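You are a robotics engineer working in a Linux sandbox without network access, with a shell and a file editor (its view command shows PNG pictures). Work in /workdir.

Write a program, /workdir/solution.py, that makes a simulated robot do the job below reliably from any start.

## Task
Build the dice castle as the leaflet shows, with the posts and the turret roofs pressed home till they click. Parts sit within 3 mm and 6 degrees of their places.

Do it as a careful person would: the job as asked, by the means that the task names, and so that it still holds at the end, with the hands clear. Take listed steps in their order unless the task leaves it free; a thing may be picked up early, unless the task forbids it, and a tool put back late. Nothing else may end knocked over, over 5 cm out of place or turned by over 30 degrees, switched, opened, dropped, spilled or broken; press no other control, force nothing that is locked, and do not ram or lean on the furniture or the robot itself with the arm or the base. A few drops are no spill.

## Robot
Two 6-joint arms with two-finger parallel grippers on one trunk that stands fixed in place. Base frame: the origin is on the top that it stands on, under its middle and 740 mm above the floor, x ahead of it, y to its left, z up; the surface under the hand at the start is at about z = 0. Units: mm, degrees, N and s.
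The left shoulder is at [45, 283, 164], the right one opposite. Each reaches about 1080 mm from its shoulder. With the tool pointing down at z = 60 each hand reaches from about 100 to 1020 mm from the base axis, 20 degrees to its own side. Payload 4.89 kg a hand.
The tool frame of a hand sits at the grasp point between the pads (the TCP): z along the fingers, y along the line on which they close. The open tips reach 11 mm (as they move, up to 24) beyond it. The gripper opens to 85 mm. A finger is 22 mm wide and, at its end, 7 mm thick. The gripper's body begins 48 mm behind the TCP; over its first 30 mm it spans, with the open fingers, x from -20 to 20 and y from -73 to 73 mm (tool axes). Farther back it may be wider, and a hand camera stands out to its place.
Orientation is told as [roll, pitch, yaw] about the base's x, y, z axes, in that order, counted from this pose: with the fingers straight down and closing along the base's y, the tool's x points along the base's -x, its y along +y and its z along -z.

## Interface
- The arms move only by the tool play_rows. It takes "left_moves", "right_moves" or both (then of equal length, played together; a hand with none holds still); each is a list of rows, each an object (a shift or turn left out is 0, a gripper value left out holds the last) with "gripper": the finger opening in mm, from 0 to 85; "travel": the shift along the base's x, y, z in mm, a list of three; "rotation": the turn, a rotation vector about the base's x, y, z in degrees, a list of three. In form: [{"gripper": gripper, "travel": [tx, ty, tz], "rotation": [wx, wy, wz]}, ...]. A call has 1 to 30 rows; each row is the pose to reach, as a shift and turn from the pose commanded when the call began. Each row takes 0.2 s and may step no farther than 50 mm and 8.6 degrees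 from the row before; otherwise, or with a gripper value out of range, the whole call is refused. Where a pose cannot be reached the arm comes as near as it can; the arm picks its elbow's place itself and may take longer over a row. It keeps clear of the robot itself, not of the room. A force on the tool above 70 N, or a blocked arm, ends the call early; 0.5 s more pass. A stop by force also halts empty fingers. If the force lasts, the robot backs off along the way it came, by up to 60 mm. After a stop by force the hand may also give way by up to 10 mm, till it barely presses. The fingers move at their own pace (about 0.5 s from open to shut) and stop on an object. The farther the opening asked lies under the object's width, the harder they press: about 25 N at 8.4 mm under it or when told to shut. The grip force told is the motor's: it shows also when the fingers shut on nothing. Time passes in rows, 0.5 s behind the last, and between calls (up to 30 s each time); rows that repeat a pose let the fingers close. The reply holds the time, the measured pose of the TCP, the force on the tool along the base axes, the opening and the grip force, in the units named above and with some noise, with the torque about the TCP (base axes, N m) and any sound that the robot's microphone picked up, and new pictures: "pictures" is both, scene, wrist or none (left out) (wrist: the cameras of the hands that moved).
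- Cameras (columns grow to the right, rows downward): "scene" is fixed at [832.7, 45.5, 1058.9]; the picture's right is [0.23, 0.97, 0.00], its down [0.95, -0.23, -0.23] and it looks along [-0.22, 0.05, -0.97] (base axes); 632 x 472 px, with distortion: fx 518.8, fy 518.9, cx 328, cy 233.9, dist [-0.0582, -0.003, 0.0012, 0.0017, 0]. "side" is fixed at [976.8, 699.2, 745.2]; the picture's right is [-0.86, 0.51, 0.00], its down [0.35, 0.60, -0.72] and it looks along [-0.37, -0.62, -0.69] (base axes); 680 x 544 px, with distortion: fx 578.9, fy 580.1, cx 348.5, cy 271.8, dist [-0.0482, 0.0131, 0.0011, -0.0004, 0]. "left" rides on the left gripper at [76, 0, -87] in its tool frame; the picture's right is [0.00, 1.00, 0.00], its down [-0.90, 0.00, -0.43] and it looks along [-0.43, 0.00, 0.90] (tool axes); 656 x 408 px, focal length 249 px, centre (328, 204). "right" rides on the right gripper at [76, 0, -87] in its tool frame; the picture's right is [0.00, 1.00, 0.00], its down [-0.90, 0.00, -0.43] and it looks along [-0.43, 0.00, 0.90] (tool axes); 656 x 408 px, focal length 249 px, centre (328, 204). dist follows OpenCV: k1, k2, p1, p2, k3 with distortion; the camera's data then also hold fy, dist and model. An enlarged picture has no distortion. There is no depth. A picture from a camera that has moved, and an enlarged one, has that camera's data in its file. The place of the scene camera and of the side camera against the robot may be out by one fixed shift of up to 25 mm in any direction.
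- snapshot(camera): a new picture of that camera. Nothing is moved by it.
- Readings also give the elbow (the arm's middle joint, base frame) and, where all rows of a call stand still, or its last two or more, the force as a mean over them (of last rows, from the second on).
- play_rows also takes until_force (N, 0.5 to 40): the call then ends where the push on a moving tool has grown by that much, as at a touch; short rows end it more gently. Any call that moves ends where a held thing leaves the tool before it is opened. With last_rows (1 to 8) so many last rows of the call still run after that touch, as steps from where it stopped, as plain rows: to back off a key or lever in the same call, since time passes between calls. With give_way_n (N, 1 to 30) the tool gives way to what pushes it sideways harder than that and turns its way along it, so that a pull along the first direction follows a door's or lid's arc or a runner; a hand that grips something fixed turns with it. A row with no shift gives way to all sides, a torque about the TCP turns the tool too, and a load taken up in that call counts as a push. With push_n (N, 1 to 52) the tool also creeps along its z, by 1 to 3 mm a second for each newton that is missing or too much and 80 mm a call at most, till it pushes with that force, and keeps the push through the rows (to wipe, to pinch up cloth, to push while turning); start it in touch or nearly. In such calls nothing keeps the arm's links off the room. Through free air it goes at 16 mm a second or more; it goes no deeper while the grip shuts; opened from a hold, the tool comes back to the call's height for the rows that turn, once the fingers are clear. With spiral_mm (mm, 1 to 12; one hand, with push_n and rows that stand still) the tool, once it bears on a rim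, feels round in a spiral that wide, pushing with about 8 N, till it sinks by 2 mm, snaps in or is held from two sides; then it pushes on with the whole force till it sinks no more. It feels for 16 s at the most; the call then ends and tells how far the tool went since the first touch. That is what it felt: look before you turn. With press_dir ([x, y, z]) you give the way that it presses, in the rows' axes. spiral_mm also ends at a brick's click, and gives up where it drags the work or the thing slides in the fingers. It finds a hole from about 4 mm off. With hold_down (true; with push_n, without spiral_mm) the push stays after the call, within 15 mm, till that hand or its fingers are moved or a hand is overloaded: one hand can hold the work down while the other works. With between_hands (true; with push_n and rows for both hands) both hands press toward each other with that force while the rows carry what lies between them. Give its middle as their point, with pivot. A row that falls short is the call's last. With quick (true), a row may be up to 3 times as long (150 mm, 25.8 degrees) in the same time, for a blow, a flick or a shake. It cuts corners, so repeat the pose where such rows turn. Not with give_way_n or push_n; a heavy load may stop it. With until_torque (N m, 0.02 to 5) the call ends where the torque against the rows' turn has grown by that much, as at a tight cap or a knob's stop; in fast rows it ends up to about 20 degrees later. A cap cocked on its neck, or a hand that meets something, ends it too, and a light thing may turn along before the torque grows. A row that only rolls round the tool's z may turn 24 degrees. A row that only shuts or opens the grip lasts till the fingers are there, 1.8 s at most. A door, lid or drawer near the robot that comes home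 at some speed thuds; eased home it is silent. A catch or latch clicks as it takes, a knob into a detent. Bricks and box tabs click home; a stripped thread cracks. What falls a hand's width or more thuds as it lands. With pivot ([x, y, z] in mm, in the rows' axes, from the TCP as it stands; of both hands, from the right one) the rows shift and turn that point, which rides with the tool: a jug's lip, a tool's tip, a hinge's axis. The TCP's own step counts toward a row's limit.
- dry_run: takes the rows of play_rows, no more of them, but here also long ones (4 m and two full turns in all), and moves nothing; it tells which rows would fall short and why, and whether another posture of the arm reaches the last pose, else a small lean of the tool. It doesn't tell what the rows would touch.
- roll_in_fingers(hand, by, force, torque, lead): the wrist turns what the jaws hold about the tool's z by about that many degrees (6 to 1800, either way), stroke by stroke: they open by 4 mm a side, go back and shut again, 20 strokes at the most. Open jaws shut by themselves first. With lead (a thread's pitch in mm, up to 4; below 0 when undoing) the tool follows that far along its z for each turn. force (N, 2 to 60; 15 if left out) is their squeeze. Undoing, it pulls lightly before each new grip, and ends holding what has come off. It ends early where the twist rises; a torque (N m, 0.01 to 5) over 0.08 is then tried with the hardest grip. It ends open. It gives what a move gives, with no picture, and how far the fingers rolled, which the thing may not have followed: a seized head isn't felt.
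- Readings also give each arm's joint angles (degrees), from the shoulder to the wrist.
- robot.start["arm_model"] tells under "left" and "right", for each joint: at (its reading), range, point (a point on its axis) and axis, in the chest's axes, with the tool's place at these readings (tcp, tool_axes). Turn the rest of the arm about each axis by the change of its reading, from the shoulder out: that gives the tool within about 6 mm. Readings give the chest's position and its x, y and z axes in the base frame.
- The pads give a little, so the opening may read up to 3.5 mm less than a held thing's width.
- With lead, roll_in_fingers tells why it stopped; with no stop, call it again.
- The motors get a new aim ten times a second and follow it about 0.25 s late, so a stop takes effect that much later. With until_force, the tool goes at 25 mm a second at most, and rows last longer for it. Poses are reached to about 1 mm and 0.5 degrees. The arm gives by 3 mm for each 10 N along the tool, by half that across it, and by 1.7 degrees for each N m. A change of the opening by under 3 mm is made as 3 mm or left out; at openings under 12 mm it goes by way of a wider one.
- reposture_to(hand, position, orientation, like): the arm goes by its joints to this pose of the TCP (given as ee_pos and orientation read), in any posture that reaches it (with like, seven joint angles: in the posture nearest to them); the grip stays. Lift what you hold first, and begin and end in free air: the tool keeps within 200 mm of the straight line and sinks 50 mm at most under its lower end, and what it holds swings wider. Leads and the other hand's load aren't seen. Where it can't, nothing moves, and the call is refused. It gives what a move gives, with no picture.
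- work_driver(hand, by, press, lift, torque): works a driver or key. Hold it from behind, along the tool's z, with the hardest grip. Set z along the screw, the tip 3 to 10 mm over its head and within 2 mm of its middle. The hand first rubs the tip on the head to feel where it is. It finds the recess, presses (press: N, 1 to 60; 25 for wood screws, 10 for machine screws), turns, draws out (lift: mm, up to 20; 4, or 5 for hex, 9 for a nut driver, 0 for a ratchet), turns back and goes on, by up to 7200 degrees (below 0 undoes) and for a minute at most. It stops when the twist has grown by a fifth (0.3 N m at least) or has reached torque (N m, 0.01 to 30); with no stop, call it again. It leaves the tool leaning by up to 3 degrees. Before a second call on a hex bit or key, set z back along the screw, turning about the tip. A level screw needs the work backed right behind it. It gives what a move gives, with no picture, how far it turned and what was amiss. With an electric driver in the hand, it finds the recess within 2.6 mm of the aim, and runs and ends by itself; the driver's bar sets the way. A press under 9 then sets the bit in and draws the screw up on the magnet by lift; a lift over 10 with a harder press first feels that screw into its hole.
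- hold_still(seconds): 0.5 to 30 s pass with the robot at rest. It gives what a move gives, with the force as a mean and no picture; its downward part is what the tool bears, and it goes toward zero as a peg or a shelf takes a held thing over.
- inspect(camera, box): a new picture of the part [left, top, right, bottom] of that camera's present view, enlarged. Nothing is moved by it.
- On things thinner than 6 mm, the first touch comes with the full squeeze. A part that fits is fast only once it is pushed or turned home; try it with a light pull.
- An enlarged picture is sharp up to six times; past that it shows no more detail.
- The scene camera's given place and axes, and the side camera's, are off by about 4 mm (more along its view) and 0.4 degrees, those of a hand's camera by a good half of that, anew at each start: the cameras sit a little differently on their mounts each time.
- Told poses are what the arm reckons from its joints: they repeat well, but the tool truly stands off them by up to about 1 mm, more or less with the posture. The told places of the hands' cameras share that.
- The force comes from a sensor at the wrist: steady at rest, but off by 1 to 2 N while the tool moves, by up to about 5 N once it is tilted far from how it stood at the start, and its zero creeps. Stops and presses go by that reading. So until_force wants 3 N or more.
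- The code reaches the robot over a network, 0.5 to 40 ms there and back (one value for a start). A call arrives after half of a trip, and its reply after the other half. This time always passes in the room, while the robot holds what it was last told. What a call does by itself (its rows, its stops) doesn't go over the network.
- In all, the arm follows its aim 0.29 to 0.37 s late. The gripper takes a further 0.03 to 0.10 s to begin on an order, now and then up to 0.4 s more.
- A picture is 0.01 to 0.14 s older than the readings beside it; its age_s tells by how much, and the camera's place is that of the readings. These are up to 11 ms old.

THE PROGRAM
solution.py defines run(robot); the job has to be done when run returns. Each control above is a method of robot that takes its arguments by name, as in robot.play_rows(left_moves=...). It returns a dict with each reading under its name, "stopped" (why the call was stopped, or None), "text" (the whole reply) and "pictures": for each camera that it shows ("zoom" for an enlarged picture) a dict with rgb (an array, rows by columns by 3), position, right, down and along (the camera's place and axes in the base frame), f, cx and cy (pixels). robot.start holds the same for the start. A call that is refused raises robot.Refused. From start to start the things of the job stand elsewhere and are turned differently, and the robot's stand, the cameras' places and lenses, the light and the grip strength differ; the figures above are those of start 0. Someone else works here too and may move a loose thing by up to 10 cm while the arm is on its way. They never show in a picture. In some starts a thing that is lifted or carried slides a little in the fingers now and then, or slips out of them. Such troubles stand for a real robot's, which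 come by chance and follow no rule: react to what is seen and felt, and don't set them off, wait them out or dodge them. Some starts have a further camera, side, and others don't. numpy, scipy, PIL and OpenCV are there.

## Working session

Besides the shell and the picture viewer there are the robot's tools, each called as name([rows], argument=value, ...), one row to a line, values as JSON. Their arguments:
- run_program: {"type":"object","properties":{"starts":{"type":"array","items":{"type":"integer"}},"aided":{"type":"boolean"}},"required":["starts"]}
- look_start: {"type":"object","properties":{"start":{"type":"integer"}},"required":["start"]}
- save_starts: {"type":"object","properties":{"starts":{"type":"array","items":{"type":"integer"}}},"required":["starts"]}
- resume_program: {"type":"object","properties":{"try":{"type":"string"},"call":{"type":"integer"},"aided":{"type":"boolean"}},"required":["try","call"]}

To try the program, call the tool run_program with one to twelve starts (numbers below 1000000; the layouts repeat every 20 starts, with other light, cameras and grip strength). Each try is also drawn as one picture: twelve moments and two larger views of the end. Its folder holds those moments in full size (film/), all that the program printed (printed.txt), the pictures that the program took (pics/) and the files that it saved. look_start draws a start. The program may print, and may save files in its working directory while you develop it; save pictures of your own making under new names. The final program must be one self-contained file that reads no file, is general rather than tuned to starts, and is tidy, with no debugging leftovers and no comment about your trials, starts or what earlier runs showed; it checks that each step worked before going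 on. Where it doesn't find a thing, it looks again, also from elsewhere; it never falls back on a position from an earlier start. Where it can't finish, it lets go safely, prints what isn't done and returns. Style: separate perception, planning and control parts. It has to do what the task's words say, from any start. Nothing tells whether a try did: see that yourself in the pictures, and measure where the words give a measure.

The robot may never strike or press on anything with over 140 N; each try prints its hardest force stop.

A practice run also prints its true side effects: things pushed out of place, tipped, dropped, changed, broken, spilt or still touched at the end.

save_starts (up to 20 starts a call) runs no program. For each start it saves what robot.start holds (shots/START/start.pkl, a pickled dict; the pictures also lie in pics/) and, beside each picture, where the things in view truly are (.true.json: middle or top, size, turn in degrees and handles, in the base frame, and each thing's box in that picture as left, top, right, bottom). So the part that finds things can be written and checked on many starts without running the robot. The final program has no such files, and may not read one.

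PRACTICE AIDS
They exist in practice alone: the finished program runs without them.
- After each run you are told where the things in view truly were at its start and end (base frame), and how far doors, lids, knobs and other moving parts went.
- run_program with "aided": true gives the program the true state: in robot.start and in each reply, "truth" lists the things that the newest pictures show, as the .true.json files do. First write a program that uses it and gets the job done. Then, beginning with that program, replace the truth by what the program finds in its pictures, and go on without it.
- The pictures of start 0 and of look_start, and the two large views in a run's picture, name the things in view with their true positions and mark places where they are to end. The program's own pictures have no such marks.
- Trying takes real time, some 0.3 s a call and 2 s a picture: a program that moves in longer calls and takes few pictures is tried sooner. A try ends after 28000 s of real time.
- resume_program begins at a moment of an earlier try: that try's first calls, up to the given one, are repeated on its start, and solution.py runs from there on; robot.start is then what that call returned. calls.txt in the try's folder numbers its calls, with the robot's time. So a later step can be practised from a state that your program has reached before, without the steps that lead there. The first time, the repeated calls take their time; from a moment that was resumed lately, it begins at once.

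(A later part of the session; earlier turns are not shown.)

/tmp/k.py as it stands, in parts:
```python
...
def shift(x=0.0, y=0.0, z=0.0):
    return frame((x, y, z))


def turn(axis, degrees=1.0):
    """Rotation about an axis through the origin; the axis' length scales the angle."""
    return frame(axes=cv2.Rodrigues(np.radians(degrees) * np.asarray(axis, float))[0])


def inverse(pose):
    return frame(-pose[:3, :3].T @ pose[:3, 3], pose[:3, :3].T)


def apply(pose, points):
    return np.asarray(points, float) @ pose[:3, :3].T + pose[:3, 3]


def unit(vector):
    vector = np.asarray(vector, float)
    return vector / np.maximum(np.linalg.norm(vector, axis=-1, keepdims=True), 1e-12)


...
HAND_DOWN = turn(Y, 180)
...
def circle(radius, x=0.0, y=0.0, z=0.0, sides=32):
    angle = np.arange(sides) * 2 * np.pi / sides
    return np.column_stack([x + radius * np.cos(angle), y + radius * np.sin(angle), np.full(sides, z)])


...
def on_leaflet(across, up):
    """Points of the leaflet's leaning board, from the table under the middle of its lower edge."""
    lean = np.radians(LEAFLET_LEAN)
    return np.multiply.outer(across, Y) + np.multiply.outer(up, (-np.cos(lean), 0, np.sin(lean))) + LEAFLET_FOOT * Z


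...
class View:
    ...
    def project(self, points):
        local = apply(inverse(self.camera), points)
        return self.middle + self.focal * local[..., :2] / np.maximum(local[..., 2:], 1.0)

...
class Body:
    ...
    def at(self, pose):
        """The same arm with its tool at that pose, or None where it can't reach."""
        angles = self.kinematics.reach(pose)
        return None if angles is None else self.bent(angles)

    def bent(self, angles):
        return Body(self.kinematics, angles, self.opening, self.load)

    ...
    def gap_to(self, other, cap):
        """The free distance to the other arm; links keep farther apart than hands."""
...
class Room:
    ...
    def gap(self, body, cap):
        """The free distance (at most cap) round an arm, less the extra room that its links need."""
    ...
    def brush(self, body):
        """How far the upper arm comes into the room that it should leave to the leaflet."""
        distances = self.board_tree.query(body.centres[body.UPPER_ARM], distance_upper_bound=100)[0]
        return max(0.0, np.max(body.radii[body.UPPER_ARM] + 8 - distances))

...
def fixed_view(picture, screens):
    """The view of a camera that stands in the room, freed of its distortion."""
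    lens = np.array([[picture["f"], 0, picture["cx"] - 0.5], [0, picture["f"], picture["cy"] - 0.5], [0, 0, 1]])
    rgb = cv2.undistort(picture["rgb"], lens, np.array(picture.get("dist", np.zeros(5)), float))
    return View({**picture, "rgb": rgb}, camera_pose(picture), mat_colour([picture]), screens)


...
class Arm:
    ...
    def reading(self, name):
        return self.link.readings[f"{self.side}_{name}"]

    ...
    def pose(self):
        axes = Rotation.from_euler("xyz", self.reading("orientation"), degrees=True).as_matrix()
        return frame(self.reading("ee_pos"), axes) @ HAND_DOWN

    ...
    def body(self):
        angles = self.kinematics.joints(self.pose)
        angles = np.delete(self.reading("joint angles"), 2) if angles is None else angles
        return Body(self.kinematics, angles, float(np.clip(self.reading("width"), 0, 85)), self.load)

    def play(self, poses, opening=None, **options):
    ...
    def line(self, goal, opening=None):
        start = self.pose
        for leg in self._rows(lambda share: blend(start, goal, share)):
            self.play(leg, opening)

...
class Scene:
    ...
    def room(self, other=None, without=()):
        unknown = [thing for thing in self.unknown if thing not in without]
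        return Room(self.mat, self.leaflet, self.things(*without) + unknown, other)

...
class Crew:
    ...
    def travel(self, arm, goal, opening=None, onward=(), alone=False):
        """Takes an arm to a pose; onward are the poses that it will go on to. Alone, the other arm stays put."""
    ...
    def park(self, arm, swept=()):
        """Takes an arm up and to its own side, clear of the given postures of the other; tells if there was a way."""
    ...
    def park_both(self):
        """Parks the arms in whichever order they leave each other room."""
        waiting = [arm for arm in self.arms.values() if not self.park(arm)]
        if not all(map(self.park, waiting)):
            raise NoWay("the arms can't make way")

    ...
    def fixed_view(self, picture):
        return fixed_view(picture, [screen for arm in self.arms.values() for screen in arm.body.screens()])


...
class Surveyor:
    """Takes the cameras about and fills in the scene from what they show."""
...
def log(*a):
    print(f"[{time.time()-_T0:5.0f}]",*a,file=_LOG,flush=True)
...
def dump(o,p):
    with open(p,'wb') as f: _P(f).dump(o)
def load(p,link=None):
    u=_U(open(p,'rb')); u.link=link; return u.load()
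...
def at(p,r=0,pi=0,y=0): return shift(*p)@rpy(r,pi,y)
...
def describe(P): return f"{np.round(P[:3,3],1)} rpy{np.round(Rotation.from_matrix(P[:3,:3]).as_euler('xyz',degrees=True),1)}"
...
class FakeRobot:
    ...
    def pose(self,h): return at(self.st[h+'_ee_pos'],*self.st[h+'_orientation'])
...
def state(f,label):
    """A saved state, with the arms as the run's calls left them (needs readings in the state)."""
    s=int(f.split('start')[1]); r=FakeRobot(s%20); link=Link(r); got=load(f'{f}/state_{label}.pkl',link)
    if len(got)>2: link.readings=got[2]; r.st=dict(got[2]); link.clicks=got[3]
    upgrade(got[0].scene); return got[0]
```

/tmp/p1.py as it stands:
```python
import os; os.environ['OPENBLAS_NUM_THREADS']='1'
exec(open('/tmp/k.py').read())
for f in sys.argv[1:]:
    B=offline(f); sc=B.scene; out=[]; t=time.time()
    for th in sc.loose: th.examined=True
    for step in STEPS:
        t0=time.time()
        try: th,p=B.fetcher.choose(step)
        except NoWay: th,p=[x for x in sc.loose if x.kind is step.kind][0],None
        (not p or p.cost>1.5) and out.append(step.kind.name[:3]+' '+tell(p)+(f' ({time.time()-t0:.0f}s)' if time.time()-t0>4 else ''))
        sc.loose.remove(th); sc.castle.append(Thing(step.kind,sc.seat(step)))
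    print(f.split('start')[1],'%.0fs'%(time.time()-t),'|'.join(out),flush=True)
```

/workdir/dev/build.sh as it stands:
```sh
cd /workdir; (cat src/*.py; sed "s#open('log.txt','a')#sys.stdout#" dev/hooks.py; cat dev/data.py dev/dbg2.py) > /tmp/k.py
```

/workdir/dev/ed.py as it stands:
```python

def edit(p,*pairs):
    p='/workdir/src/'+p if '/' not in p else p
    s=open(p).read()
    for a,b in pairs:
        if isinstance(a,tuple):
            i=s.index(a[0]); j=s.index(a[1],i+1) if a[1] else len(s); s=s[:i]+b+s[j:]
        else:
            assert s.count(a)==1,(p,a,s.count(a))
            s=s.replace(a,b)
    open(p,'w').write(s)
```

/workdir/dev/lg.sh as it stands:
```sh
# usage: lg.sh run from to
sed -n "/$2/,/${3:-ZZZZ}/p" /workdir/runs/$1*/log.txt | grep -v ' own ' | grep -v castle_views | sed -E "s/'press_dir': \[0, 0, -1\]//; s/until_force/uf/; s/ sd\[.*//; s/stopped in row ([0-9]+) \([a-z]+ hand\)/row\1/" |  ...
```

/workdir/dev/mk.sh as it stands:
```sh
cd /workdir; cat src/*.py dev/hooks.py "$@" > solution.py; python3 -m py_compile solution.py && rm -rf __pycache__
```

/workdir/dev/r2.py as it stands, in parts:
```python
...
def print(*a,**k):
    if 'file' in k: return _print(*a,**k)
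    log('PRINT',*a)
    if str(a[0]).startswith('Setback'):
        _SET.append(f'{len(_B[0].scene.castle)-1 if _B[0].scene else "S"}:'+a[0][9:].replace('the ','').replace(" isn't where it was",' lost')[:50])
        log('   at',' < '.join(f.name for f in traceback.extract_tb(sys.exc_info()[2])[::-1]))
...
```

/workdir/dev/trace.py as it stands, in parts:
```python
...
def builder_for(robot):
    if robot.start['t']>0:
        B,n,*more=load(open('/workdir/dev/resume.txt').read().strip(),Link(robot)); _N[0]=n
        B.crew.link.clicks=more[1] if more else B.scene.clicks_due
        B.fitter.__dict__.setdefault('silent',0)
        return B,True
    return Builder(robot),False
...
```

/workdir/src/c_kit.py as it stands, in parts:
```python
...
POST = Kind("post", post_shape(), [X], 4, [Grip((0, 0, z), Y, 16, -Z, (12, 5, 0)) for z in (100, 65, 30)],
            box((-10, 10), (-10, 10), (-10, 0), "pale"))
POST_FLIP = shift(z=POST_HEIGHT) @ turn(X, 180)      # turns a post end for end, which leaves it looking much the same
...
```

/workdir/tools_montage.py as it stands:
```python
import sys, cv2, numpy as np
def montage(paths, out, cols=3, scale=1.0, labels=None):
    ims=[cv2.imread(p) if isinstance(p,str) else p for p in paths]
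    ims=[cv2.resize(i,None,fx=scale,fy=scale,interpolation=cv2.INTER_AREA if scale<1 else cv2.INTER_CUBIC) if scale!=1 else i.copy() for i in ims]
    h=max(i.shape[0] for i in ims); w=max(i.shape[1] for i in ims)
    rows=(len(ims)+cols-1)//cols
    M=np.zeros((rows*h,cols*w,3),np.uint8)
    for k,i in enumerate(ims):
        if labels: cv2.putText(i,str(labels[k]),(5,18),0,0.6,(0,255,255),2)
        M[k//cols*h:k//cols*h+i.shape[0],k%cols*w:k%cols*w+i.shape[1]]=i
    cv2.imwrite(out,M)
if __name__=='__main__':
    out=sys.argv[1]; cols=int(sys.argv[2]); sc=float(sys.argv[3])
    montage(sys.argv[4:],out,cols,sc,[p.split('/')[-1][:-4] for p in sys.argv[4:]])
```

```bash
cd /workdir; W=165 sh dev/lg.sh 026_start34 "STEP 4" | grep -v "saved search" | grep -v STATE | head -60
```

```text
[  135] STEP 4 post
[  147]   search post 3 views -> None (4s)
[  182]   search post 8 views -> None (13s)
[  223]   search post 8 views -> [619.8  57.9  40.4] rpy[-99.4  30.1 153.7] tilt 98 s0.61 truth-model [1.2 4.7 2.4] tilt 87 turn None (17s)
[  244]   search post 3 views -> None (5s)
[  244] PRINT Setback: the post isn't where it was
[  244]    at examine < choose < fetch < mount < _mount < persist
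[  262]   search post 3 views -> [622.7  53.8  36.6] rpy[-139.2   86.   105.4] tilt 93 s0.57 truth-model [1.9 7.7 1.3] tilt 87 turn None (6s)
[  280]   search post 3 views -> None (4s)
[  280] PRINT Setback: the post isn't where it was
[  280]    at examine < choose < fetch < mount < _mount < persist
[  299]   search post 3 views -> None (6s)
[  332]   search post 8 views -> [620.   55.1  45.1] rpy[-104.4   52.7  146.1] tilt 99 s0.62 truth-model [ 1.7  7.2 -1.8] tilt 87 turn None (12s)
[  352]   search post 3 views -> None (5s)
[  352] PRINT Setback: the post isn't where it was
[  352]    at examine < choose < fetch < mount < _mount < persist
[  372]   search post 3 views -> [577.7 -36.5  15.9] rpy[-55.5  21.2 -16.1] tilt 58 s0.49 truth-model [ -0.    8.1 -10. ] tilt 87 turn None (6s)
[  392]   search post 3 views -> None (6s)
[  392] PRINT Setback: the post isn't where it was
[  392]    at examine < choose < fetch < mount < _mount < persist
[  409]   search post 3 views -> [585.6 -34.2  34.2] rpy[-91.3  85.6 -23.4] tilt 90 s0.61 truth-model [-5.3 -4.8  0.9] tilt 87 turn None (6s)
[  427]   search post 3 views -> None (4s)
[  427] PRINT Setback: the post isn't where it was
[  427]    at examine < choose < fetch < mount < _mount < persist
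[  447]   search post 3 views -> [582.8 -50.5  19.6] rpy[-52.3  22.   10.4] tilt 55 s0.48 truth-model [ 13.7  17.4 -15.8] tilt 87 turn None (7s)
[  463]   search post 3 views -> [618.4  44.1  42.2] rpy[-122.2   66.7  125.6] tilt 102 s0.51 truth-model [ 4.8 16.9  4.4] tilt 87 turn None (5s)
[  464]   plan post [618.4  44.1  42.2] rpy[-122.2   66.7  125.6] truth-model [ 4.8 16.9  4.4] tilt 87 turn None 5.0 l46w16>l60
[  470]   #310 t836.2 l {} pos[579.2, -102.2, 80.0] F[-0.8, -0.3, 1.3] w30.0 the left upper arm leant on something, up to 59 N / hardest press of base, trunk or arm 
[  471]    fit12 grasp post v1 sup0.57 d[ 0.3 -0.2  0.  -0.1  0.   0.1]
[  472]   #312 t837.7 l {} pos[576.7, -94.7, 65.7] F[0.0, -0.2, 0.9] w30.0 the left upper arm leant on something, up to 57 N / hardest press of base, trunk or arm so
[  473]   #313 t840.8 l {'uf': 5} pos[579.1, -62.9, 36.3] F[-0.7, -0.7, 2.0] w30.0 the left upper arm leant on something, up to 27 N / hardest press of base, trunk o
[  475]   #314 t842.2 l {} pos[578.2, -62.3, 36.2] F[-1.0, -0.6, 0.4] w10.4 hardest press of base, trunk or arm so far: 59 N 
[  476]   #315 t843.4 l {} pos[579.0, -62.8, 36.4] F[0.1, -0.2, 1.3] w30.0 hardest press of base, trunk or arm so far: 59 N 
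[  477]   #316 t844.8 l {} pos[578.6, -101.2, 78.8] F[-0.5, 0.5, 0.7] w30.0 the left upper arm leant on something, up to 43 N / hardest press of base, trunk or arm s
[  477] PRINT Setback: the post isn't where it was
[  477]    at grasp < take < fetch < mount < _mount < persist
[  480]   #317 t850.5 l {} pos[745.6, 263.9, 352.9] F[-0.1, 0.1, -0.5] w30.0 the left upper arm leant on something, up to 48 N / hardest press of base, trunk or arm 
[  481]   #318 t854.0 r {} pos[447.6, 30.9, 308.6] F[1.6, 0.1, 0.5] w30.0 hardest press of base, trunk or arm so far: 59 N 
[  483]   #320 t857.5 r {} pos[614.0, -405.2, 276.2] F[0.5, 0.5, 0.5] w30.0 hardest press of base, trunk or arm so far: 59 N 
[  485]   #321 t862.2 l {} pos[618.8, -102.9, 333.2] F[-1.0, 0.5, -0.3] w30.0 hardest press of base, trunk or arm so far: 59 N 
[  488]   #323 t867.2 l {} pos[747.0, 369.8, 356.1] F[0.2, 0.3, -0.3] w30.0 hardest press of base, trunk or arm so far: 59 N 
[  489]   #324 t871.4 r {} pos[610.0, 93.2, 336.6] F[1.3, 0.5, 0.5] w30.0 hardest press of base, trunk or arm so far: 59 N 
[  495]   search post 3 views -> [588.7 -40.2  38.2] rpy[-101.3   17.6  -18.6] tilt 101 s0.65 truth-model [-1.9  2.1  7.1] tilt 94 turn None (5s)
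[  499]   #326 t881.3 r {} pos[743.3, -301.9, 355.7] F[0.5, -0.3, 0.4] w30.0 hardest press of base, trunk or arm so far: 59 N 
[  500]   #327 t885.5 l {} pos[586.3, -72.6, 119.6] F[-0.3, -0.1, -0.4] w30.0 hardest press of base, trunk or arm so far: 59 N 
[  503]   #329 t889.5 l {} pos[745.8, 264.2, 275.6] F[0.7, -0.3, -0.8] w30.0 hardest press of base, trunk or arm so far: 59 N 
[  505]   #330 t895.5 r {} pos[671.0, -4.5, 161.4] F[-0.5, 0.2, 0.8] w30.0 hardest press of base, trunk or arm so far: 59 N 
[  508]   #332 t901.8 r {} pos[744.0, -197.1, 356.9] F[0.5, 0.5, 0.0] w30.0 hardest press of base, trunk or arm so far: 59 N 
[  509]   #333 t904.8 l {} pos[647.9, 72.4, 128.2] F[1.1, 0.5, -1.5] w30.0 hardest press of base, trunk or arm so far: 59 N 
[  515]   search post 3 views -> [589.  -31.6  39.1] rpy[-99.1  31.8 -22. ] tilt 98 s0.64 truth-model [-4.1 -6.4  3.3] tilt 94 turn None (5s)
[  521]   plan post [589.  -31.6  39.1] rpy[-99.1  31.8 -22. ] truth-model [-4.1 -6.4  3.3] tilt 94 turn None NONE
[  525]   #335 t920.4 l {} pos[567.6, 50.3, 194.8] F[0.8, 0.7, -1.0] w30.0 hardest press of base, trunk or arm so far: 59 N 
[  527]   #336 t924.4 l {} pos[490.8, 45.5, 149.1] F[0.9, 0.0, 0.2] w30.0 hardest press of base, trunk or arm so far: 59 N 
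[  530]   #338 t930.9 l {} pos[466.8, 33.6, 190.9] F[0.3, 0.7, -1.7] w30.0 hardest press of base, trunk or arm so far: 59 N 
[  530]   #339 t932.3 l {} pos[467.4, 33.9, 130.4] F[-0.6, 0.6, -1.5] w30.0 hardest press of base, trunk or arm so far: 59 N 
[  532]   #341 t935.8 r {} pos[595.1, -52.9, 142.8] F[-1.3, -0.7, 0.0] w30.0 hardest press of base, trunk or arm so far: 59 N 
[  534]   search roof 3 views -> [513.1  21.2  21.5] rpy[153.8  62.1  -6.8] tilt 115 s0.71 truth-model [-1.2  0.5 -0.5] tilt 115 turn None (1s)
[  540]   #343 t943.8 r {} pos[743.5, -197.0, 275.8] F[0.3, 0.3, 0.2] w30.0 hardest press of base, trunk or arm so far: 59 N 
[  541]   #344 t945.8 l {} pos[498.9, 52.5, 86.6] F[-0.2, 0.2, 0.1] w0.0 hardest press of base, trunk or arm so far: 59 N 
[  542]   #345 t948.2 l {'uf': 4} pos[499.2, 52.4, 54.5] F[-0.7, 0.1, -0.2] w0.0 heard: pop / hardest press of base, trunk or arm so far: 59 N / row3: TOUCH 
```

```bash
cd /workdir; sed -n '/^class Body/,/^class Room/p' src/f_plan.py; grep -n "STATE" runs/026_start34/log.txt | head -12; grep -h "leant" runs/02[3-5]*/log.txt | sed -E 's/.*(the (left|right) [a-z ]+ leant).*/\1/' | sort | uniq -c; grep -c leant runs/02[3-5]*/log.txt | grep -v ":0"
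```

```text
class Body:
    """An arm at some joint angles: its links as rows of balls, its hand, and the thing in it (posed in the tool)."""

    BALLS = (3, 11, 3, 11, 4, 4, 2)
    UPPER_ARM, WRIST = np.s_[:14], np.s_[28:]

    def __init__(self, kinematics, angles, opening, load=None):
        self.kinematics, self.angles, self.opening, self.load = kinematics, angles, opening, load
        self.tool, (shoulder, upper, elbow, fore, knuckle, wrist) = kinematics.chain(angles)
        inward = unit(upper - elbow)
        self.links = [(shoulder - 50 * inward, shoulder + 22 * inward, 62), (shoulder, upper, 46),
                      (upper + 10 * inward, elbow, 60), (elbow, fore, 46), (fore - 20 * inward, knuckle, 44),
                      (knuckle + 22 * unit(knuckle - wrist), wrist, 44), (wrist, wrist - 20 * self.tool[:3, 2], 44)]
        self.centres = np.vstack([start + np.outer(np.arange(count) / (count - 1), end - start)
                                  for (start, end, _), count in zip(self.links, self.BALLS)])
        self.radii = np.repeat([radius for _, _, radius in self.links], self.BALLS)
        self.solids = [(hand_shape(round(opening)), self.tool)] + ([(load.shape, self.tool @ load.pose)] if load else [])

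    def at(self, pose):
        """The same arm with its tool at that pose, or None where it can't reach."""
        angles = self.kinematics.reach(pose)
        return None if angles is None else self.bent(angles)

    def bent(self, angles):
        return Body(self.kinematics, angles, self.opening, self.load)

    def holding(self, opening, load=None):
        return Body(self.kinematics, self.angles, opening, load)

    def skin(self):
        return np.vstack([apply(pose, shape.skin) for shape, pose in self.solids])

    @property
    def lowest(self):
        return min(apply(pose, shape.vertices)[:, 2].min() for shape, pose in self.solids)

    def screens(self, own_camera=False):
        """The arm as (shape, pose) pairs that stand in a camera's way."""
        rods = [(rod_shape(round(float(np.linalg.norm(end - start))), radius), shift(*start) @ align(Z, end - start))
                for start, end, radius in self.links]
        return [(hand_shape(round(self.opening), not own_camera), self.tool)] + rods

    def gap_to(self, other, cap):
        """The free distance to the other arm; links keep farther apart than hands."""
        radii = self.radii.copy()
        radii[self.UPPER_ARM] = 66
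        links = np.min(cdist(self.centres, other.centres) - radii[:, None] - radii)
        if links > 400:
            return cap
        hands = [np.min(cdist(a.skin[::3], b.centres) - radii) for a, b in ((self, other), (other, self))]
        tips = [shape.clearance(apply(inverse(pose), other.skin), cap + 5) for shape, pose in self.solids]
        return min(links - 30, min(hands) - 20, min(tips) - 5)


class Room:
8:[  244] STATE 4a1 call 203 t 486.2
15:[  280] STATE 4a2 call 220 t 541.5
24:[  352] STATE 4a3 call 256 t 642.1
31:[  392] STATE 4a4 call 274 t 706.3
38:[  427] STATE 4a5 call 290 t 763.1
53:[  477] STATE 4a6 call 316 t 844.8
141:[  688] STATE 4a7 call 403 t 1160.9
215:[  864] STATE 4a8 call 474 t 1417.6
289:[ 1032] STATE 4a9 call 545 t 1678.7
363:[ 1211] STATE 4a10 call 616 t 1940.8
437:[ 1380] STATE 4a11 call 687 t 2201.1
      2 the left upper arm leant
      8 the right upper arm leant
runs/025_start37/log.txt:10
```

```bash
cd /workdir; cat > /tmp/t.py <<'E'
import os; os.environ['OPENBLAS_NUM_THREADS']='1'
exec(open('/tmp/k.py').read())
np.set_printoptions(suppress=True,linewidth=200,precision=0)
B=state('runs/026_start34','4a6'); sc=B.scene; arm=B.crew.arms['left']; b=arm.body; room=sc.room()
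print(b.angles, arm.reading('elbow'), room.brush(b), describe(sc.leaflet.pose))
for s,e,r in b.links: print(s,e,r)
print(apply(sc.leaflet.pose,sc.leaflet.shape.vertices))
print(room.board_tree.query(b.centres[:17])[0])
o=B.crew.arms['right'].body; print(o.angles, b.gap_to(o,100))
E
python3 /tmp/t.py 2>&1 | cut -c1-220; grep "leant" runs/026_start34/log.txt | head -2 | cut -c1-400; grep "leant" runs/025_start37/log.txt | cut -c1-140 | tail -4
```

```text
[ 44.  65.  31.  60. 121. -63.] [329.9, 145.1, 344.1] 0.0 [384. 156.   0.] rpy[-0. -0. 11.]
[ -2. 357. 164.] [-52. 306. 164.] 62
[-37. 322. 164.] [238.  52. 344.] 46
[231.  45. 344.] [335. 150. 344.] 60
[335. 150. 344.] [ 613. -123.  305.] 46
[ 627. -109.  305.] [ 520. -218.  305.] 44
[ 507. -206.  318.] [ 577. -275.  247.] 44
[ 577. -275.  247.] [ 577. -290.  261.] 44
[[425. -49.   7.]
 [278. -79. 267.]
 [343. 362.   7.]
 [196. 333. 267.]
 [422. -50.   7.]
 [275. -79. 267.]
 [340. 362.   7.]
 [193. 333. 267.]]
[224. 246. 270. 255. 225. 199. 173. 148. 124. 103.  85.  74.  72.  82.  84.  88. 127.]
[-12.   6.  82.  88.  90. -13.] 59.179253370467094
[  470]   #310 t836.2 l {} pos[579.2, -102.2, 80.0] F[-0.8, -0.3, 1.3] w30.0 the left upper arm leant on something, up to 59 N / hardest press of base, trunk or arm so far: 59 N 
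[  472]   #312 t837.7 l {} pos[576.7, -94.7, 65.7] F[0.0, -0.2, 0.9] w30.0 the left upper arm leant on something, up to 57 N / hardest press of base, trunk or arm so far: 59 N 
[ 1486]   #896 t2034.5 r {'until_force': 8} pos[762.9, 100.3, 32.9] F[-0.9, 0.7, 0.0] w0.0 the right upper arm leant on something, up to 10 
[ 1487]   #897 t2035.7 r {} pos[762.7, 94.0, 32.0] F[-1.3, 0.8, -0.1] w0.0 the right upper arm leant on something, up to 9 N / hardest press
[ 1512]   #908 t2068.2 l {} pos[762.4, 157.8, 76.8] F[0.0, 0.3, 1.6] w28.1 the left upper arm leant on something, up to 6 N / hardest press 
[ 1514]   #909 t2071.2 l {'until_force': 5} pos[764.3, 162.2, 33.3] F[-0.6, 0.0, 1.2] w28.1 the left upper arm leant on something, up to 7 N
```

```bash
cd /workdir; cat > solution.py <<'E'
import cv2
def run(robot):
    r=robot.hold_still(seconds=0.5); print(r['text'][-900:])
    for c in ('scene','side'):
        try:
            p=robot.snapshot(camera=c)['pictures'][c]; cv2.imwrite(f'my_{c}.png',p['rgb'][...,::-1])
        except Exception as e: print(e)
E
```

```text
(no output)
```

resume_program(try="026_start34", call=310)

```text
start 34: the program ran to its end; ended at 837 s after 3 calls; force stops 0; side effects: dice tower leaflet is still touched; picture: runs/027_start34/film.png
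truly, at the start (base frame, mm): dice ramp middle [716.0, -195.0, 26.0], turned -92.0 degrees; battlement ring middle [403.0, -199.0, 16.0], turned -72.0 degrees; gate wall middle [501.0, 175.0, 56.0], turned 90.0 degrees; plain wall middle [501.0, 275.0, 56.0], turned 90.0 degrees; window wall middle [530.0, 359.0, 62.0], turned -180.0 degrees; window wall middle [530.0, 419.0, 62.0], turned -180.0 degrees; orange baffle middle [612.0, 354.0, 27.0], turned 6.0 degrees; yellow baffle middle [631.0, 285.0, 58.0], turned 90.0 degrees; banner middle [730.0, 185.0, 44.0], turned 90.0 degrees; banner middle [730.0, 285.0, 44.0], turned 90.0 degrees; corner post middle [500.0, -95.0, 71.0], turned 90.0 degrees; corner post middle [500.0, -160.0, 71.0], turned 90.0 degrees; corner post middle [500.0, -225.0, 71.0], turned 90.0 degrees; corner post middle [500.0, -290.0, 71.0], turned 90.0 degrees; turret roof middle [498.0, 16.0, 14.0], turned 177.0 degrees; turret roof middle [535.0, -244.0, 14.0], turned -74.0 degrees
truly, at the end (base frame, mm): dice ramp middle [583.0, 36.0, 29.0], turned 90.0 degrees; battlement ring middle [403.0, -199.0, 16.0], turned -72.0 degrees; gate wall middle [502.0, 175.0, 56.0], turned 90.0 degrees; plain wall middle [502.0, 275.0, 56.0], turned 90.0 degrees; window wall middle [530.0, 358.0, 62.0], turned 180.0 degrees; window wall middle [530.0, 418.0, 62.0], turned 180.0 degrees; orange baffle middle [612.0, 354.0, 27.0], turned 6.0 degrees; yellow baffle middle [631.0, 285.0, 58.0], turned 90.0 degrees; banner middle [730.0, 185.0, 44.0], turned 90.0 degrees; banner middle [730.0, 285.0, 44.0], turned 90.0 degrees; corner post middle [619.0, -1.0, 75.0], turned 91.0 degrees; corner post middle [601.0, 12.0, 35.0], turned 161.0 degrees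; corner post middle [547.0, 71.0, 75.0], turned 89.0 degrees; corner post middle [547.0, -1.0, 75.0], turned 89.0 degrees; turret roof middle [498.0, 16.0, 14.0], turned 177.0 degrees; turret roof middle [535.0, -244.0, 14.0], turned -74.0 degrees
t: 837.2
left_ee_pos: [578.7, -102.3, 80.0]
left_orientation: [-25.1, 39.8, -126.5]
left_wrist_force: [-0.6, -0.1, 1.7]
left_mean force: [-0.53, -0.21, 1.35]
left_ft_torque: [-0.11, 0.04, -0.05]
left_width: 30.0
left_gripper_force: 0.1
left_joint angles: [44.5, 65.2, 0.0, 30.1, 59.5, 121.0, -62.6]
left_elbow: [329.8, 145.0, 342.1]
right_ee_pos: [613.8, -405.5, 356.1]
right_orientation: [-0.1, 0.1, 0.2]
right_wrist_force: [0.7, 0.5, 0.4]
right_mean force: [0.57, 0.28, 0.4]
right_ft_torque: [-0.06, 0.09, 0.0]
right_width: 30.0
right_gripper_force: 0.0
right_joint angles: [-12.4, 6.3, 0.0, 82.0, 88.2, 90.2, -12.6]
right_elbow: [107.2, -423.0, 586.0]
the left upper arm leant on something, up to 57 N
chest position: [-0.2, 0.1, 164.0]
chest axes: [[1.0, 0.0, 0.0004], [0.0, 1.0, 0.0001], [-0.0004, -0.0001, 1.0]]
hardest press of base, trunk or arm so far: 59 N
```

```bash
cd /workdir; ls runs/027_start34; cat > /tmp/t.py <<'E'
import os; os.environ['OPENBLAS_NUM_THREADS']='1'
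exec(open('/tmp/k.py').read())
import glob
B=state('runs/026_start34','4a6'); sc=B.scene; arm=B.crew.arms['left']
b=arm.body.bent(np.array([44.5, 65.2, 30.1, 59.5, 121.0, -62.6]))
ims=[]
for c in ('scene','side'):
    fs=sorted(glob.glob(f'runs/027_start34/pics/*{c}.json'))
    if not fs: continue
    j=json.load(open(fs[-1])); rgb=cv2.imread(fs[-1][:-4]+'png')[...,::-1].copy()
    v=fixed_view({**j,'rgb':rgb},[])
    if c=='scene': v.camera=B.surveyor.overhead
    im=cv2.resize(v.rgb[...,::-1].copy(),None,fx=2,fy=2)
    for p,r in zip(b.centres,b.radii):
        q=v.project(p); d=apply(inverse(v.camera),p)[2]; cv2.circle(im,tuple(np.int32(2*q+.5)),int(2*r*v.focal/d),(0,255,255),1)
    for q in v.project(apply(sc.leaflet.pose,sc.leaflet.shape.vertices)): cv2.circle(im,tuple(np.int32(2*q+.5)),3,(255,0,255),-1)
    cv2.imwrite(f'/tmp/{c}.png',im)
E
python3 /tmp/t.py; ls /tmp/scene.png /tmp/side.png
```

```text
calls.txt
film
film.png
my_scene.png
my_side.png
pics
printed.txt
solution.py
/tmp/scene.png
/tmp/side.png
```

View /tmp/scene.png

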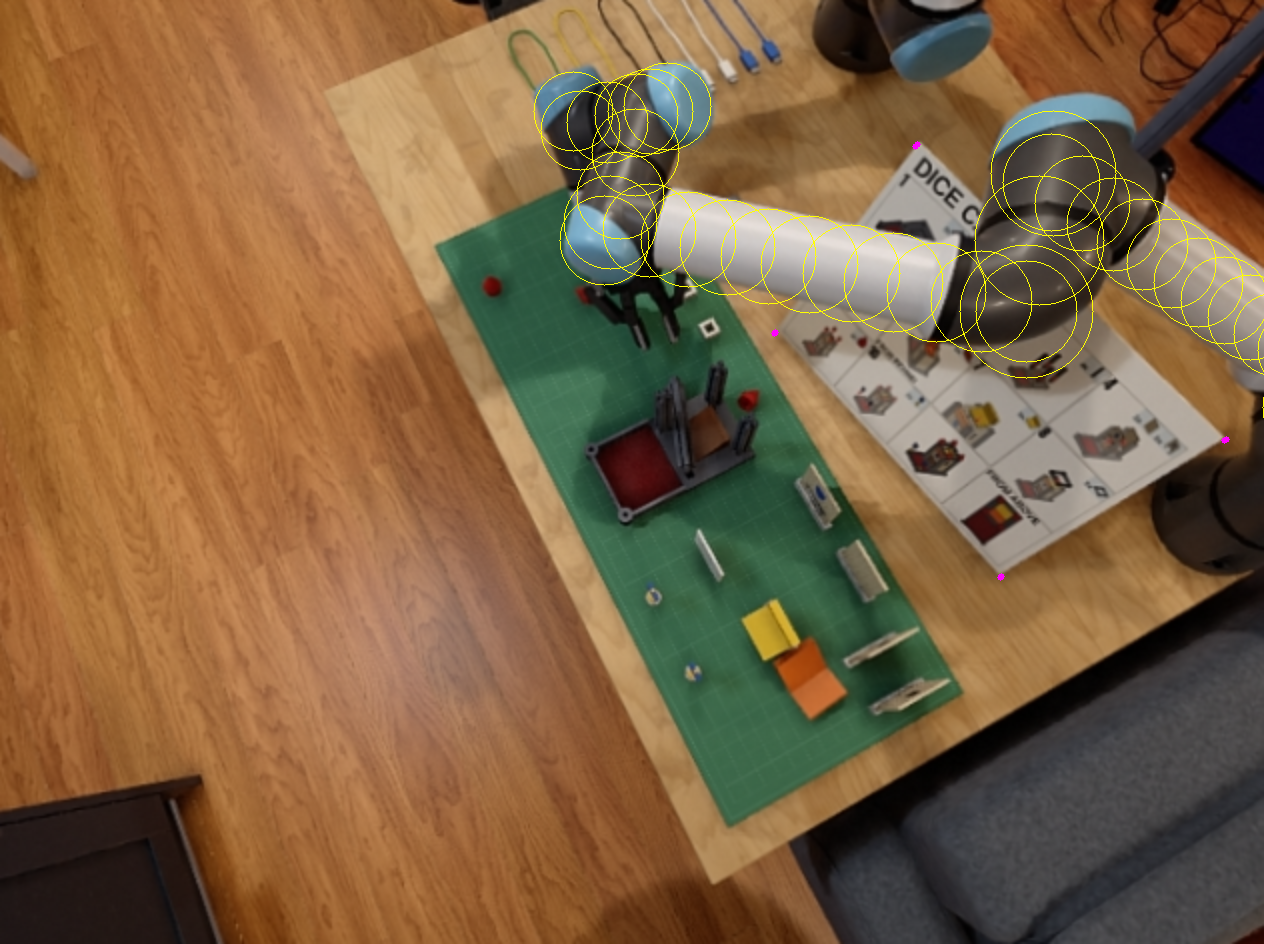

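```bash
cd /workdir; cat > dev/probe.py <<'E'

def run(robot):
    B,_=builder_for(robot); crew=B.crew; sc=B.scene; sc.lost=[]
    crew.park_both()
    room=sc.room(); dice=np.random.default_rng(1); out=[]
    def contact(b):
        s,e,_=b.links[1]; t=np.linspace(0,1,60); c=s+np.outer(t,e-s); d,i=room.board_tree.query(c); k=np.argmin(d)
        ax=unit(e-s); inward=unit(b.links[2][1]-b.links[2][0]); up=np.cross(ax,inward); up*=np.sign(up[2])
        v=room.board[i[k]]-c[k]
        return d[k],t[k],np.degrees(np.arctan2(v@inward,-v@up))
    for side in ('left','right'):
        arm=crew.arms[side]; cands=[]
        for _ in range(6000):
            tool=shift(dice.uniform(450,950),dice.uniform(-350,400),dice.uniform(170,300))@turn(Z,dice.uniform(0,360))@turn(Y,dice.uniform(0,70))@turn(Z,dice.uniform(0,360))@HAND_DOWN
            b=arm.body.at(tool)
            if b is None or not 95<contact(b)[0]<110: continue
            g=[]
            for a in (X,Y,Z):
                b2=b.at(shift(*2*a)@tool); g.append(0 if b2 is None else (contact(b2)[0]-contact(b)[0])/2)
            g=np.array(g); 
            if np.linalg.norm(g)<0.3: continue
            step=-g/(g@g); end=b.at(shift(*55*step)@tool)
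            if end is None or contact(end)[0]>52 or min(room.gap(x,20) for x in (b,end))<20: continue
            cands.append((b,step,contact(end)))
        log(side,len(cands),[np.round(c[2][1:],1) for c in cands][:40])
        chosen=[]
        while cands and len(chosen)<7:
            f=lambda c:min([abs(c[2][1]-o[2][1])*100+abs(c[2][2]-o[2][2]) for o in chosen],default=0)
            cands.sort(key=f); chosen.append(cands.pop())
        for b,step,_ in chosen:
            try: crew.travel(arm,b.tool)
            except Setback as e: log('skip',e); continue
            for k in range(30):
                r=arm.play([shift(*2*step)@arm.pose]*2)
                if 'leant' in r['text']: break
            l=[x for x in r['text'].split('\n') if 'leant' in x]
            log('PROBE',side,np.round(contact(arm.body),2),'brush',round(room.brush(arm.body),1),l[:1]); out.append((side,arm.body.angles,bool(l)))
            arm.line(b.tool)
        crew.park(arm)
    dump(out,'probe.pkl')
E
sh dev/mk.sh dev/trace.py dev/probe.py; echo /workdir/runs/025_start34/state_4a1.pkl > dev/resume.txt
```

```text
(no output)
```

resume_program(try="025_start34", call=150)

```text
start 34: the program ran to its end; ended at 601 s after 217 calls; force stops 0; side effects: none; picture: runs/028_start34/film.png
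truly, at the start (base frame, mm): dice ramp middle [716.0, -195.0, 26.0], turned -92.0 degrees; battlement ring middle [403.0, -199.0, 16.0], turned -72.0 degrees; gate wall middle [501.0, 175.0, 56.0], turned 90.0 degrees; plain wall middle [501.0, 275.0, 56.0], turned 90.0 degrees; window wall middle [530.0, 359.0, 62.0], turned -180.0 degrees; window wall middle [530.0, 419.0, 62.0], turned -180.0 degrees; orange baffle middle [612.0, 354.0, 27.0], turned 6.0 degrees; yellow baffle middle [631.0, 285.0, 58.0], turned 90.0 degrees; banner middle [730.0, 185.0, 44.0], turned 90.0 degrees; banner middle [730.0, 285.0, 44.0], turned 90.0 degrees; corner post middle [500.0, -95.0, 71.0], turned 90.0 degrees; corner post middle [500.0, -160.0, 71.0], turned 90.0 degrees; corner post middle [500.0, -225.0, 71.0], turned 90.0 degrees; corner post middle [500.0, -290.0, 71.0], turned 90.0 degrees; turret roof middle [498.0, 16.0, 14.0], turned 177.0 degrees; turret roof middle [535.0, -244.0, 14.0], turned -74.0 degrees
truly, at the end (base frame, mm): dice ramp middle [583.0, 36.0, 29.0], turned 90.0 degrees; battlement ring middle [403.0, -199.0, 16.0], turned -72.0 degrees; gate wall middle [502.0, 175.0, 56.0], turned 90.0 degrees; plain wall middle [502.0, 275.0, 56.0], turned 90.0 degrees; window wall middle [530.0, 358.0, 62.0], turned 180.0 degrees; window wall middle [530.0, 418.0, 62.0], turned 180.0 degrees; orange baffle middle [612.0, 354.0, 27.0], turned 6.0 degrees; yellow baffle middle [631.0, 285.0, 58.0], turned 90.0 degrees; banner middle [730.0, 185.0, 44.0], turned 90.0 degrees; banner middle [730.0, 285.0, 44.0], turned 90.0 degrees; corner post middle [619.0, -1.0, 75.0], turned 91.0 degrees; corner post middle [601.0, 12.0, 35.0], turned 161.0 degrees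; corner post middle [547.0, 71.0, 75.0], turned 89.0 degrees; corner post middle [547.0, -1.0, 75.0], turned 89.0 degrees; turret roof middle [498.0, 16.0, 14.0], turned 177.0 degrees; turret roof middle [535.0, -244.0, 14.0], turned -74.0 degrees
```

```bash
cd /workdir; grep -E "PROBE|skip" runs/028_start34/log.txt | cut -c1-170
```

```text
[   19] PROBE left [47.78  0.53 21.9 ] brush 5.7 ['the left upper arm leant on something, up to 12 N']
[   33] PROBE left [ 44.83   0.24 -23.18] brush 5.5 []
[   47] PROBE left [ 39.57   0.25 -24.81] brush 9.5 []
[   60] PROBE left [39.26  0.31  3.25] brush 14.7 []
[   73] PROBE left [41.41  0.68 21.68] brush 12.0 ['the left upper arm leant on something, up to 26 N']
[   87] PROBE left [38.65  0.56 26.6 ] brush 13.0 ['the left upper arm leant on something, up to 21 N']
[  100] PROBE left [37.17  0.41 16.29] brush 16.6 []
```

```bash
cd /workdir; cat > /tmp/t.py <<'E'
import os; os.environ['OPENBLAS_NUM_THREADS']='1'
exec(open('/tmp/k.py').read())
np.set_printoptions(suppress=True,linewidth=200,precision=0)
def edge(b,sc):
    s,e,_=b.links[1]; ax=unit(e-s); inward=unit(b.links[2][1]-b.links[2][0]); up=np.cross(ax,inward); up*=np.sign(up[2])
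    p=apply(sc.leaflet.pose,on_leaflet(np.linspace(-210,210,43),np.full(43,300.)))
    q=np.column_stack([(p-s)@ax,(p-s)@inward,(p-s)@up]); q=q[(q[:,1]>-70)&(q[:,1]<130)]
    print(q[::2].T)
B=state('runs/026_start34','4a6'); sc=B.scene; arm=B.crew.arms['left']
edge(arm.body.bent(np.array([44.5, 65.2, 30.1, 59.5, 121.0, -62.6])),sc)
for side,a,l in load('runs/028_start34/probe.pkl'): print(l); edge(arm.body.bent(a),sc)
B=state('runs/025_start37','17a3'); sc=B.scene; arm=B.crew.arms['right']
b=arm.body; b=b.at(shift(3.5,4.4,-47)@b.tool); edge(b,sc); print(b.tool[:3,3])
E
python3 /tmp/t.py
```

```text
[[ 502.  487.  472.  457.  442.  427.  412.  397.  382.  367.  352.  337.  322.  307.  292.  277.  262.  247.]
 [ -65.  -54.  -42.  -31.  -20.   -9.    3.   14.   25.   36.   48.   59.   70.   81.   93.  104.  115.  126.]
 [-118. -111. -105.  -98.  -91.  -84.  -77.  -70.  -63.  -56.  -49.  -42.  -35.  -28.  -21.  -14.   -7.   -0.]]
True
[[255. 247. 240. 232. 224. 217. 209. 202. 194. 186.]
 [-62. -44. -27.  -9.   8.  26.  43.  61.  79.  96.]
 [-67. -61. -55. -49. -43. -38. -32. -26. -20. -14.]]
False
[[103. 103. 104. 104.]
 [-69. -52. -35. -18.]
 [-10. -21. -31. -41.]]
False
[[104. 105. 106. 107.]
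 [-69. -51. -34. -17.]
 [ -7. -16. -26. -36.]]
False
[[123. 125. 126. 128.]
 [-66. -46. -27.  -8.]
 [-24. -29. -33. -37.]]
True
[[353. 341. 329. 317. 305. 293. 281. 269. 257. 245. 233. 221. 209. 197.]
 [-63. -49. -34. -19.  -4.  10.  25.  40.  54.  69.  84.  98. 113. 128.]
 [-68. -62. -55. -49. -43. -37. -30. -24. -18. -11.  -5.   1.   7.  14.]]
True
[[279. 270. 261. 252. 243. 234. 225. 216. 207. 198. 189.]
 [-63. -46. -29. -12.   5.  22.  39.  55.  72.  89. 106.]
 [-58. -52. -47. -41. -35. -29. -23. -17. -12.  -6.   0.]]
False
[[186. 183. 180. 177. 175. 172. 169.]
 [-66. -46. -27.  -7.  13.  32.  52.]
 [-43. -40. -37. -35. -32. -29. -26.]]
[[328. 332. 337. 341. 346. 350.]
 [ 27.   8. -12. -31. -50. -70.]
 [-39. -41. -43. -45. -47. -49.]]
[766. 140.  37.]
```

```bash
cd /workdir; grep -n "\.links\|UPPER_ARM\|WRIST\b" src/*.py | grep -v "^src/f_plan.py:1[0-3]" | cut -c1-150; python3 /tmp/p1.py $(ls -d runs/02[345]_start*) > /tmp/before.txt; cat /tmp/before.txt | cut -c1-220; grep STATE runs/025_start36/log.txt | head -9
```

```text
src/f_plan.py:147:                for start, end, radius in self.links]
src/f_plan.py:153:        radii[self.UPPER_ARM] = 66
src/f_plan.py:183:        centres, radii = body.centres[body.UPPER_ARM.stop:], body.radii[body.UPPER_ARM.stop:]
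src/f_plan.py:185:        corners, own = body.solids[0][0].vertices, np.s_[:body.WRIST.start + 3]
src/f_plan.py:195:        distances = self.board_tree.query(body.centres[body.UPPER_ARM], distance_upper_bound=100)[0]
src/f_plan.py:196:        return max(0.0, np.max(body.radii[body.UPPER_ARM] + 8 - distances))
40 32s ram 3.7 r5w50_r0|ora 8.9 l44w3>>r0|roo 6.7 l25w25_l62 (11s)
44 43s ora 12.6 l15w54_l15 (9s)|roo 6.3 r5w25_r4 (10s)|roo 3.6 r39w25>r75 (7s)|roo 4.5 r52w25>r45 (14s)
49 38s ora 4.6 l4w54>>r0|roo 6.6 r5w25_r4 (15s)|roo 5.6 r24w25_r62 (12s)|roo 5.0 r55w25_r32 (6s)
51 16s ora 4.6 l3w54>>r0|roo 3.7 r40w25>r75|roo 5.0 r55w25_r32 (6s)
53 45s ora 4.7 l17w54>>r0|roo 4.7 r26w25>r90 (8s)|roo 11.7 r4w25_r4 (24s)
59 42s roo 5.7 r24w25_r62 (12s)|roo 4.7 r41w25>r75 (8s)|roo 7.9 r4w25_r4 (18s)
30 33s roo 4.4 r41w25>r75 (9s)|roo 7.4 r8w25_r19 (11s)|roo 6.4 r4w25_r4 (10s)
32 16s roo 3.8 r55w25>r60 (5s)|roo 4.7 l25w25_l62 (6s)
40 24s ram 3.7 r6w50_r0|ora 9.0 l44w3>>r0|roo 4.7 r46w25>r75|roo 6.7 l25w25_l62 (12s)
44 41s ora 12.6 l16w54_l15 (9s)|roo 6.3 r5w25_r4 (10s)|roo 3.6 r39w25>r75 (6s)|roo 4.6 r54w25>r45 (11s)
51 29s ora 4.6 l4w54>>r0|roo 3.7 r55w25>r60|roo 3.9 r55w25>r60 (5s)|roo 7.7 r0w25_r34 (18s)
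53 20s ora 4.7 l17w54>>r0|roo 4.9 r26w25_r62 (8s)
34 24s ora NONE|roo 3.8 r56w25>r60|roo 6.1 r9w25_r11 (9s)|roo 6.9 r54w25_r32 (8s)
35 23s ram 3.8 l1w50_l0|roo 6.1 r10w25_r11 (11s)|roo 3.5 r39w25>r75|roo 4.8 r25w25_r62 (6s)
36 17s roo 4.5 r25w25>r90 (6s)|roo 4.7 l39w25>l75 (7s)
37 24s ora 4.8 l18w54>>r0|roo 6.5 l5w25_l4 (10s)|roo 4.4 l40w25>l75 (7s)
[  109] STATE 0 call 31 t 68.1
[  150] STATE 1 call 58 t 160.1
[  158] STATE 1a1 call 66 t 174.6
[  194] STATE 2 call 97 t 235.3
[  203] STATE 2a1 call 106 t 255.7
[  265] STATE 3 call 143 t 344.3
[  305] STATE 4 call 171 t 407.3
[  337] STATE 5 call 199 t 454.2
[  346] STATE 5a1 call 208 t 474.1
```

```bash
cd /workdir; cat > /tmp/e.py <<'E'
exec(open('/workdir/dev/ed.py').read())
edit('f_plan.py',
 ("""    BALLS = (3, 11, 3, 11, 4, 4, 2)
    UPPER_ARM, WRIST = np.s_[:14], np.s_[28:]
""","""    BALLS = (3, 7, 7, 3, 11, 4, 4, 2)
    UPPER_ARM, WRIST = np.s_[:17], np.s_[31:]
"""),
 (("""        inward = unit(upper - elbow)""","""        self.solids = """),
"""        inward, middle = unit(elbow - upper), (shoulder + upper) / 2
        self.links = [(shoulder + 50 * inward, shoulder - 22 * inward, 62, 62), (shoulder, middle, 46, 46),
                      (middle, upper + 30 * inward, 46, 64), (upper - 12 * inward, elbow, 60, 60), (elbow, fore, 46, 46),
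                      (fore + 20 * inward, knuckle, 44, 44), (knuckle + 22 * unit(knuckle - wrist), wrist, 44, 44),
                      (wrist, wrist - 20 * self.tool[:3, 2], 44, 44)]       # both ends, and the radii there
        balls = np.vstack([np.linspace((*start, first), (*end, last), count)
                           for (start, end, first, last), count in zip(self.links, self.BALLS)])
        self.centres, self.radii = balls[:, :3], balls[:, 3]
"""),
 ("for start, end, radius in self.links]","for start, end, radius, _ in self.links]"))
E
git diff --stat 2>/dev/null | tail -1; cp src/f_plan.py /tmp/f_plan_old.py; python3 /tmp/e.py; sed -n '/def chain/,/def reach/p' src/f_plan.py | head -40
```

```text
    def chain(self, angles):
        """The tool pose and the corners of the arm's links, from the shoulder to the wrist."""
        pan, lift, elbow, pitch, swing, roll = np.radians(angles)
        out, inward = np.array([np.cos(pan), np.sin(pan), 0]), np.array([-np.sin(pan), np.cos(pan), 0])
        lean = lambda angle: out * np.sin(angle) + Z * np.cos(angle)
        neck = lean(lift + elbow - pitch + np.pi / 2)
        bend = self.foot + self.upper * lean(lift)
        knuckle = bend + self.fore * lean(lift + elbow)
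        wrist = knuckle + self.offset * inward + self.neck * neck
        z_tool = inward * np.cos(swing) + np.cross(inward, neck) * np.sin(swing)
        x_tool = np.cross(neck, z_tool) * np.sin(roll) - neck * np.cos(roll)
        pose = frame(wrist + self.tool * z_tool, np.column_stack([x_tool, np.cross(z_tool, x_tool), z_tool]))
        corners = [self.foot + self.shoulder * inward, bend + self.shoulder * inward, bend, knuckle,
                   knuckle + self.offset * inward, wrist]
        return self.mirror @ pose @ np.diag([1.0, self.mirror[1, 1], 1.0, 1.0]), apply(self.mirror, corners)

    def reach(self, pose):
```

```bash
cd /workdir; cat > /tmp/e.py <<'E'
exec(open('/workdir/dev/ed.py').read())
edit('f_plan.py',
 ("""    BALLS = (3, 7, 7, 3, 11, 4, 4, 2)
""","""    BALLS = block_diag(*(np.linspace((1, 0), (0, 1), count) for count in (3, 7, 7, 3, 11, 4, 4, 2)))
"""),
 (("""        self.links = [(shoulder + 50""","""        self.solids = """),
"""        self.links = np.array([         # both ends of each, with the radii there
            [(*shoulder + 50 * inward, 62), (*shoulder - 22 * inward, 62)], [(*shoulder, 46), (*middle, 46)],
            [(*middle, 46), (*upper + 30 * inward, 64)], [(*upper - 22 * inward, 60), (*elbow, 60)],
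            [(*elbow, 46), (*fore, 46)], [(*fore + 20 * inward, 44), (*knuckle, 44)],
            [(*knuckle + 22 * unit(knuckle - wrist), 44), (*wrist, 44)],
            [(*wrist, 44), (*wrist - 20 * self.tool[:3, 2], 44)]])
        balls = self.BALLS @ self.links.reshape(-1, 4)
        self.centres, self.radii = balls[:, :3], balls[:, 3]
"""),
 ("for start, end, radius, _ in self.links]","for (start, end), radius in zip(self.links[:, :, :3], self.links[:, 0, 3])]"))
E
python3 /tmp/e.py; sed -n 1,30p src/a_geometry.py; grep -n "radii\[self.UPPER_ARM\] = 66" src/f_plan.py
```

```text
"""Builds the dice castle with two arms and their hand cameras.

Parts of this file: geometry, the kit's shapes, perception, planning, control, the job.
Poses are 4x4 matrices in the robot's base frame; units are mm, degrees, N and s.
"""
import collections
import functools
import itertools

import cv2
import numpy as np
from scipy import ndimage
from scipy.optimize import least_squares, linear_sum_assignment
from scipy.spatial import ConvexHull, cKDTree
from scipy.spatial.distance import cdist
from scipy.spatial.transform import Rotation


# ======================================================================================
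# Geometry
# ======================================================================================

X, Y, Z = np.eye(3)


def frame(position=(0, 0, 0), axes=None):
    pose = np.eye(4)
    pose[:3, 3] = position
    if axes is not None:
        pose[:3, :3] = axes
155:        radii[self.UPPER_ARM] = 66
```

```bash
cd /workdir; sed -i 's/^from scipy.optimize import least_squares/from scipy.linalg import block_diag\n&/' src/a_geometry.py; sh dev/build.sh; (python3 /tmp/p1.py $(ls -d runs/02[345]_start* | head -8) > /tmp/after1.txt & python3 /tmp/p1.py $(ls -d runs/02[345]_start* | tail -8) > /tmp/after2.txt; wait); cat /tmp/after1.txt /tmp/after2.txt | sed -E 's/ \([0-9]+s\)//g' | cut -c1-220
```

```text
40 34s ram 3.7 r5w50_r0|ora 22.8 l44w3>>r0|roo 6.7 l25w25_l62
44 42s ora 12.6 l15w54_l15|roo 6.3 r5w25_r4|roo 3.6 r39w25>r75|roo 4.5 r52w25>r45
49 39s ora 4.6 l4w54>>r0|roo 6.6 r5w25_r4|roo 5.6 r24w25_r62|roo 5.0 r55w25_r32
51 18s ora 4.6 l3w54>>r0|roo 3.7 r40w25>r75|roo 5.0 r55w25_r32
53 45s ora 4.7 l17w54>>r0|roo 4.7 r26w25>r90|roo 11.7 r4w25_r4
59 43s roo 5.7 r24w25_r62|roo 4.7 r41w25>r75|roo 7.9 r4w25_r4
30 36s roo 4.4 r41w25>r75|roo 7.4 r8w25_r19|roo 6.4 r4w25_r4
32 17s roo 3.8 r55w25>r60|roo 4.9 l25w25_l62
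40 25s ram 3.7 r6w50_r0|ora 22.8 l44w3>>r0|roo 4.7 r46w25>r75|roo 6.7 l25w25_l62
44 41s ora 12.6 l16w54_l15|roo 6.3 r5w25_r4|roo 3.6 r39w25>r75|roo 4.6 r54w25>r45
51 31s ora 4.6 l4w54>>r0|roo 3.7 r55w25>r60|roo 3.9 r55w25>r60|roo 7.7 r0w25_r34
53 20s ora 4.7 l17w54>>r0|roo 4.9 r26w25_r62
34 26s ora NONE|roo 3.8 r56w25>r60|roo 6.1 r9w25_r11|roo 6.9 r54w25_r32
35 23s ram 3.8 l1w50_l0|roo 6.1 r10w25_r11|roo 3.5 r39w25>r75|roo 4.8 r25w25_r62
36 17s roo 4.5 r25w25>r90|roo 4.7 l39w25>l75
37 17s ora 4.8 l18w54>>r0|roo 6.5 l5w25_l4|roo 4.6 r40w25_r47
```

```bash
cd /workdir; cat > dev/flip.py <<'E'

_oex=Surveyor.examine; _FL=[1]
def _ex(self,thing):
    f=_oex(self,thing)
    if f.kind is POST and not f.holder and _FL: _FL.pop(); f.pose=f.pose@POST_FLIP; log('FLIPPED')
    return f
Surveyor.examine=_ex
E
sh dev/mk.sh dev/trace.py dev/r2.py dev/flip.py; echo /workdir/runs/025_start36/state_2a1.pkl > dev/resume.txt; echo 5 > dev/upto.txt
```

```text
(no output)
```

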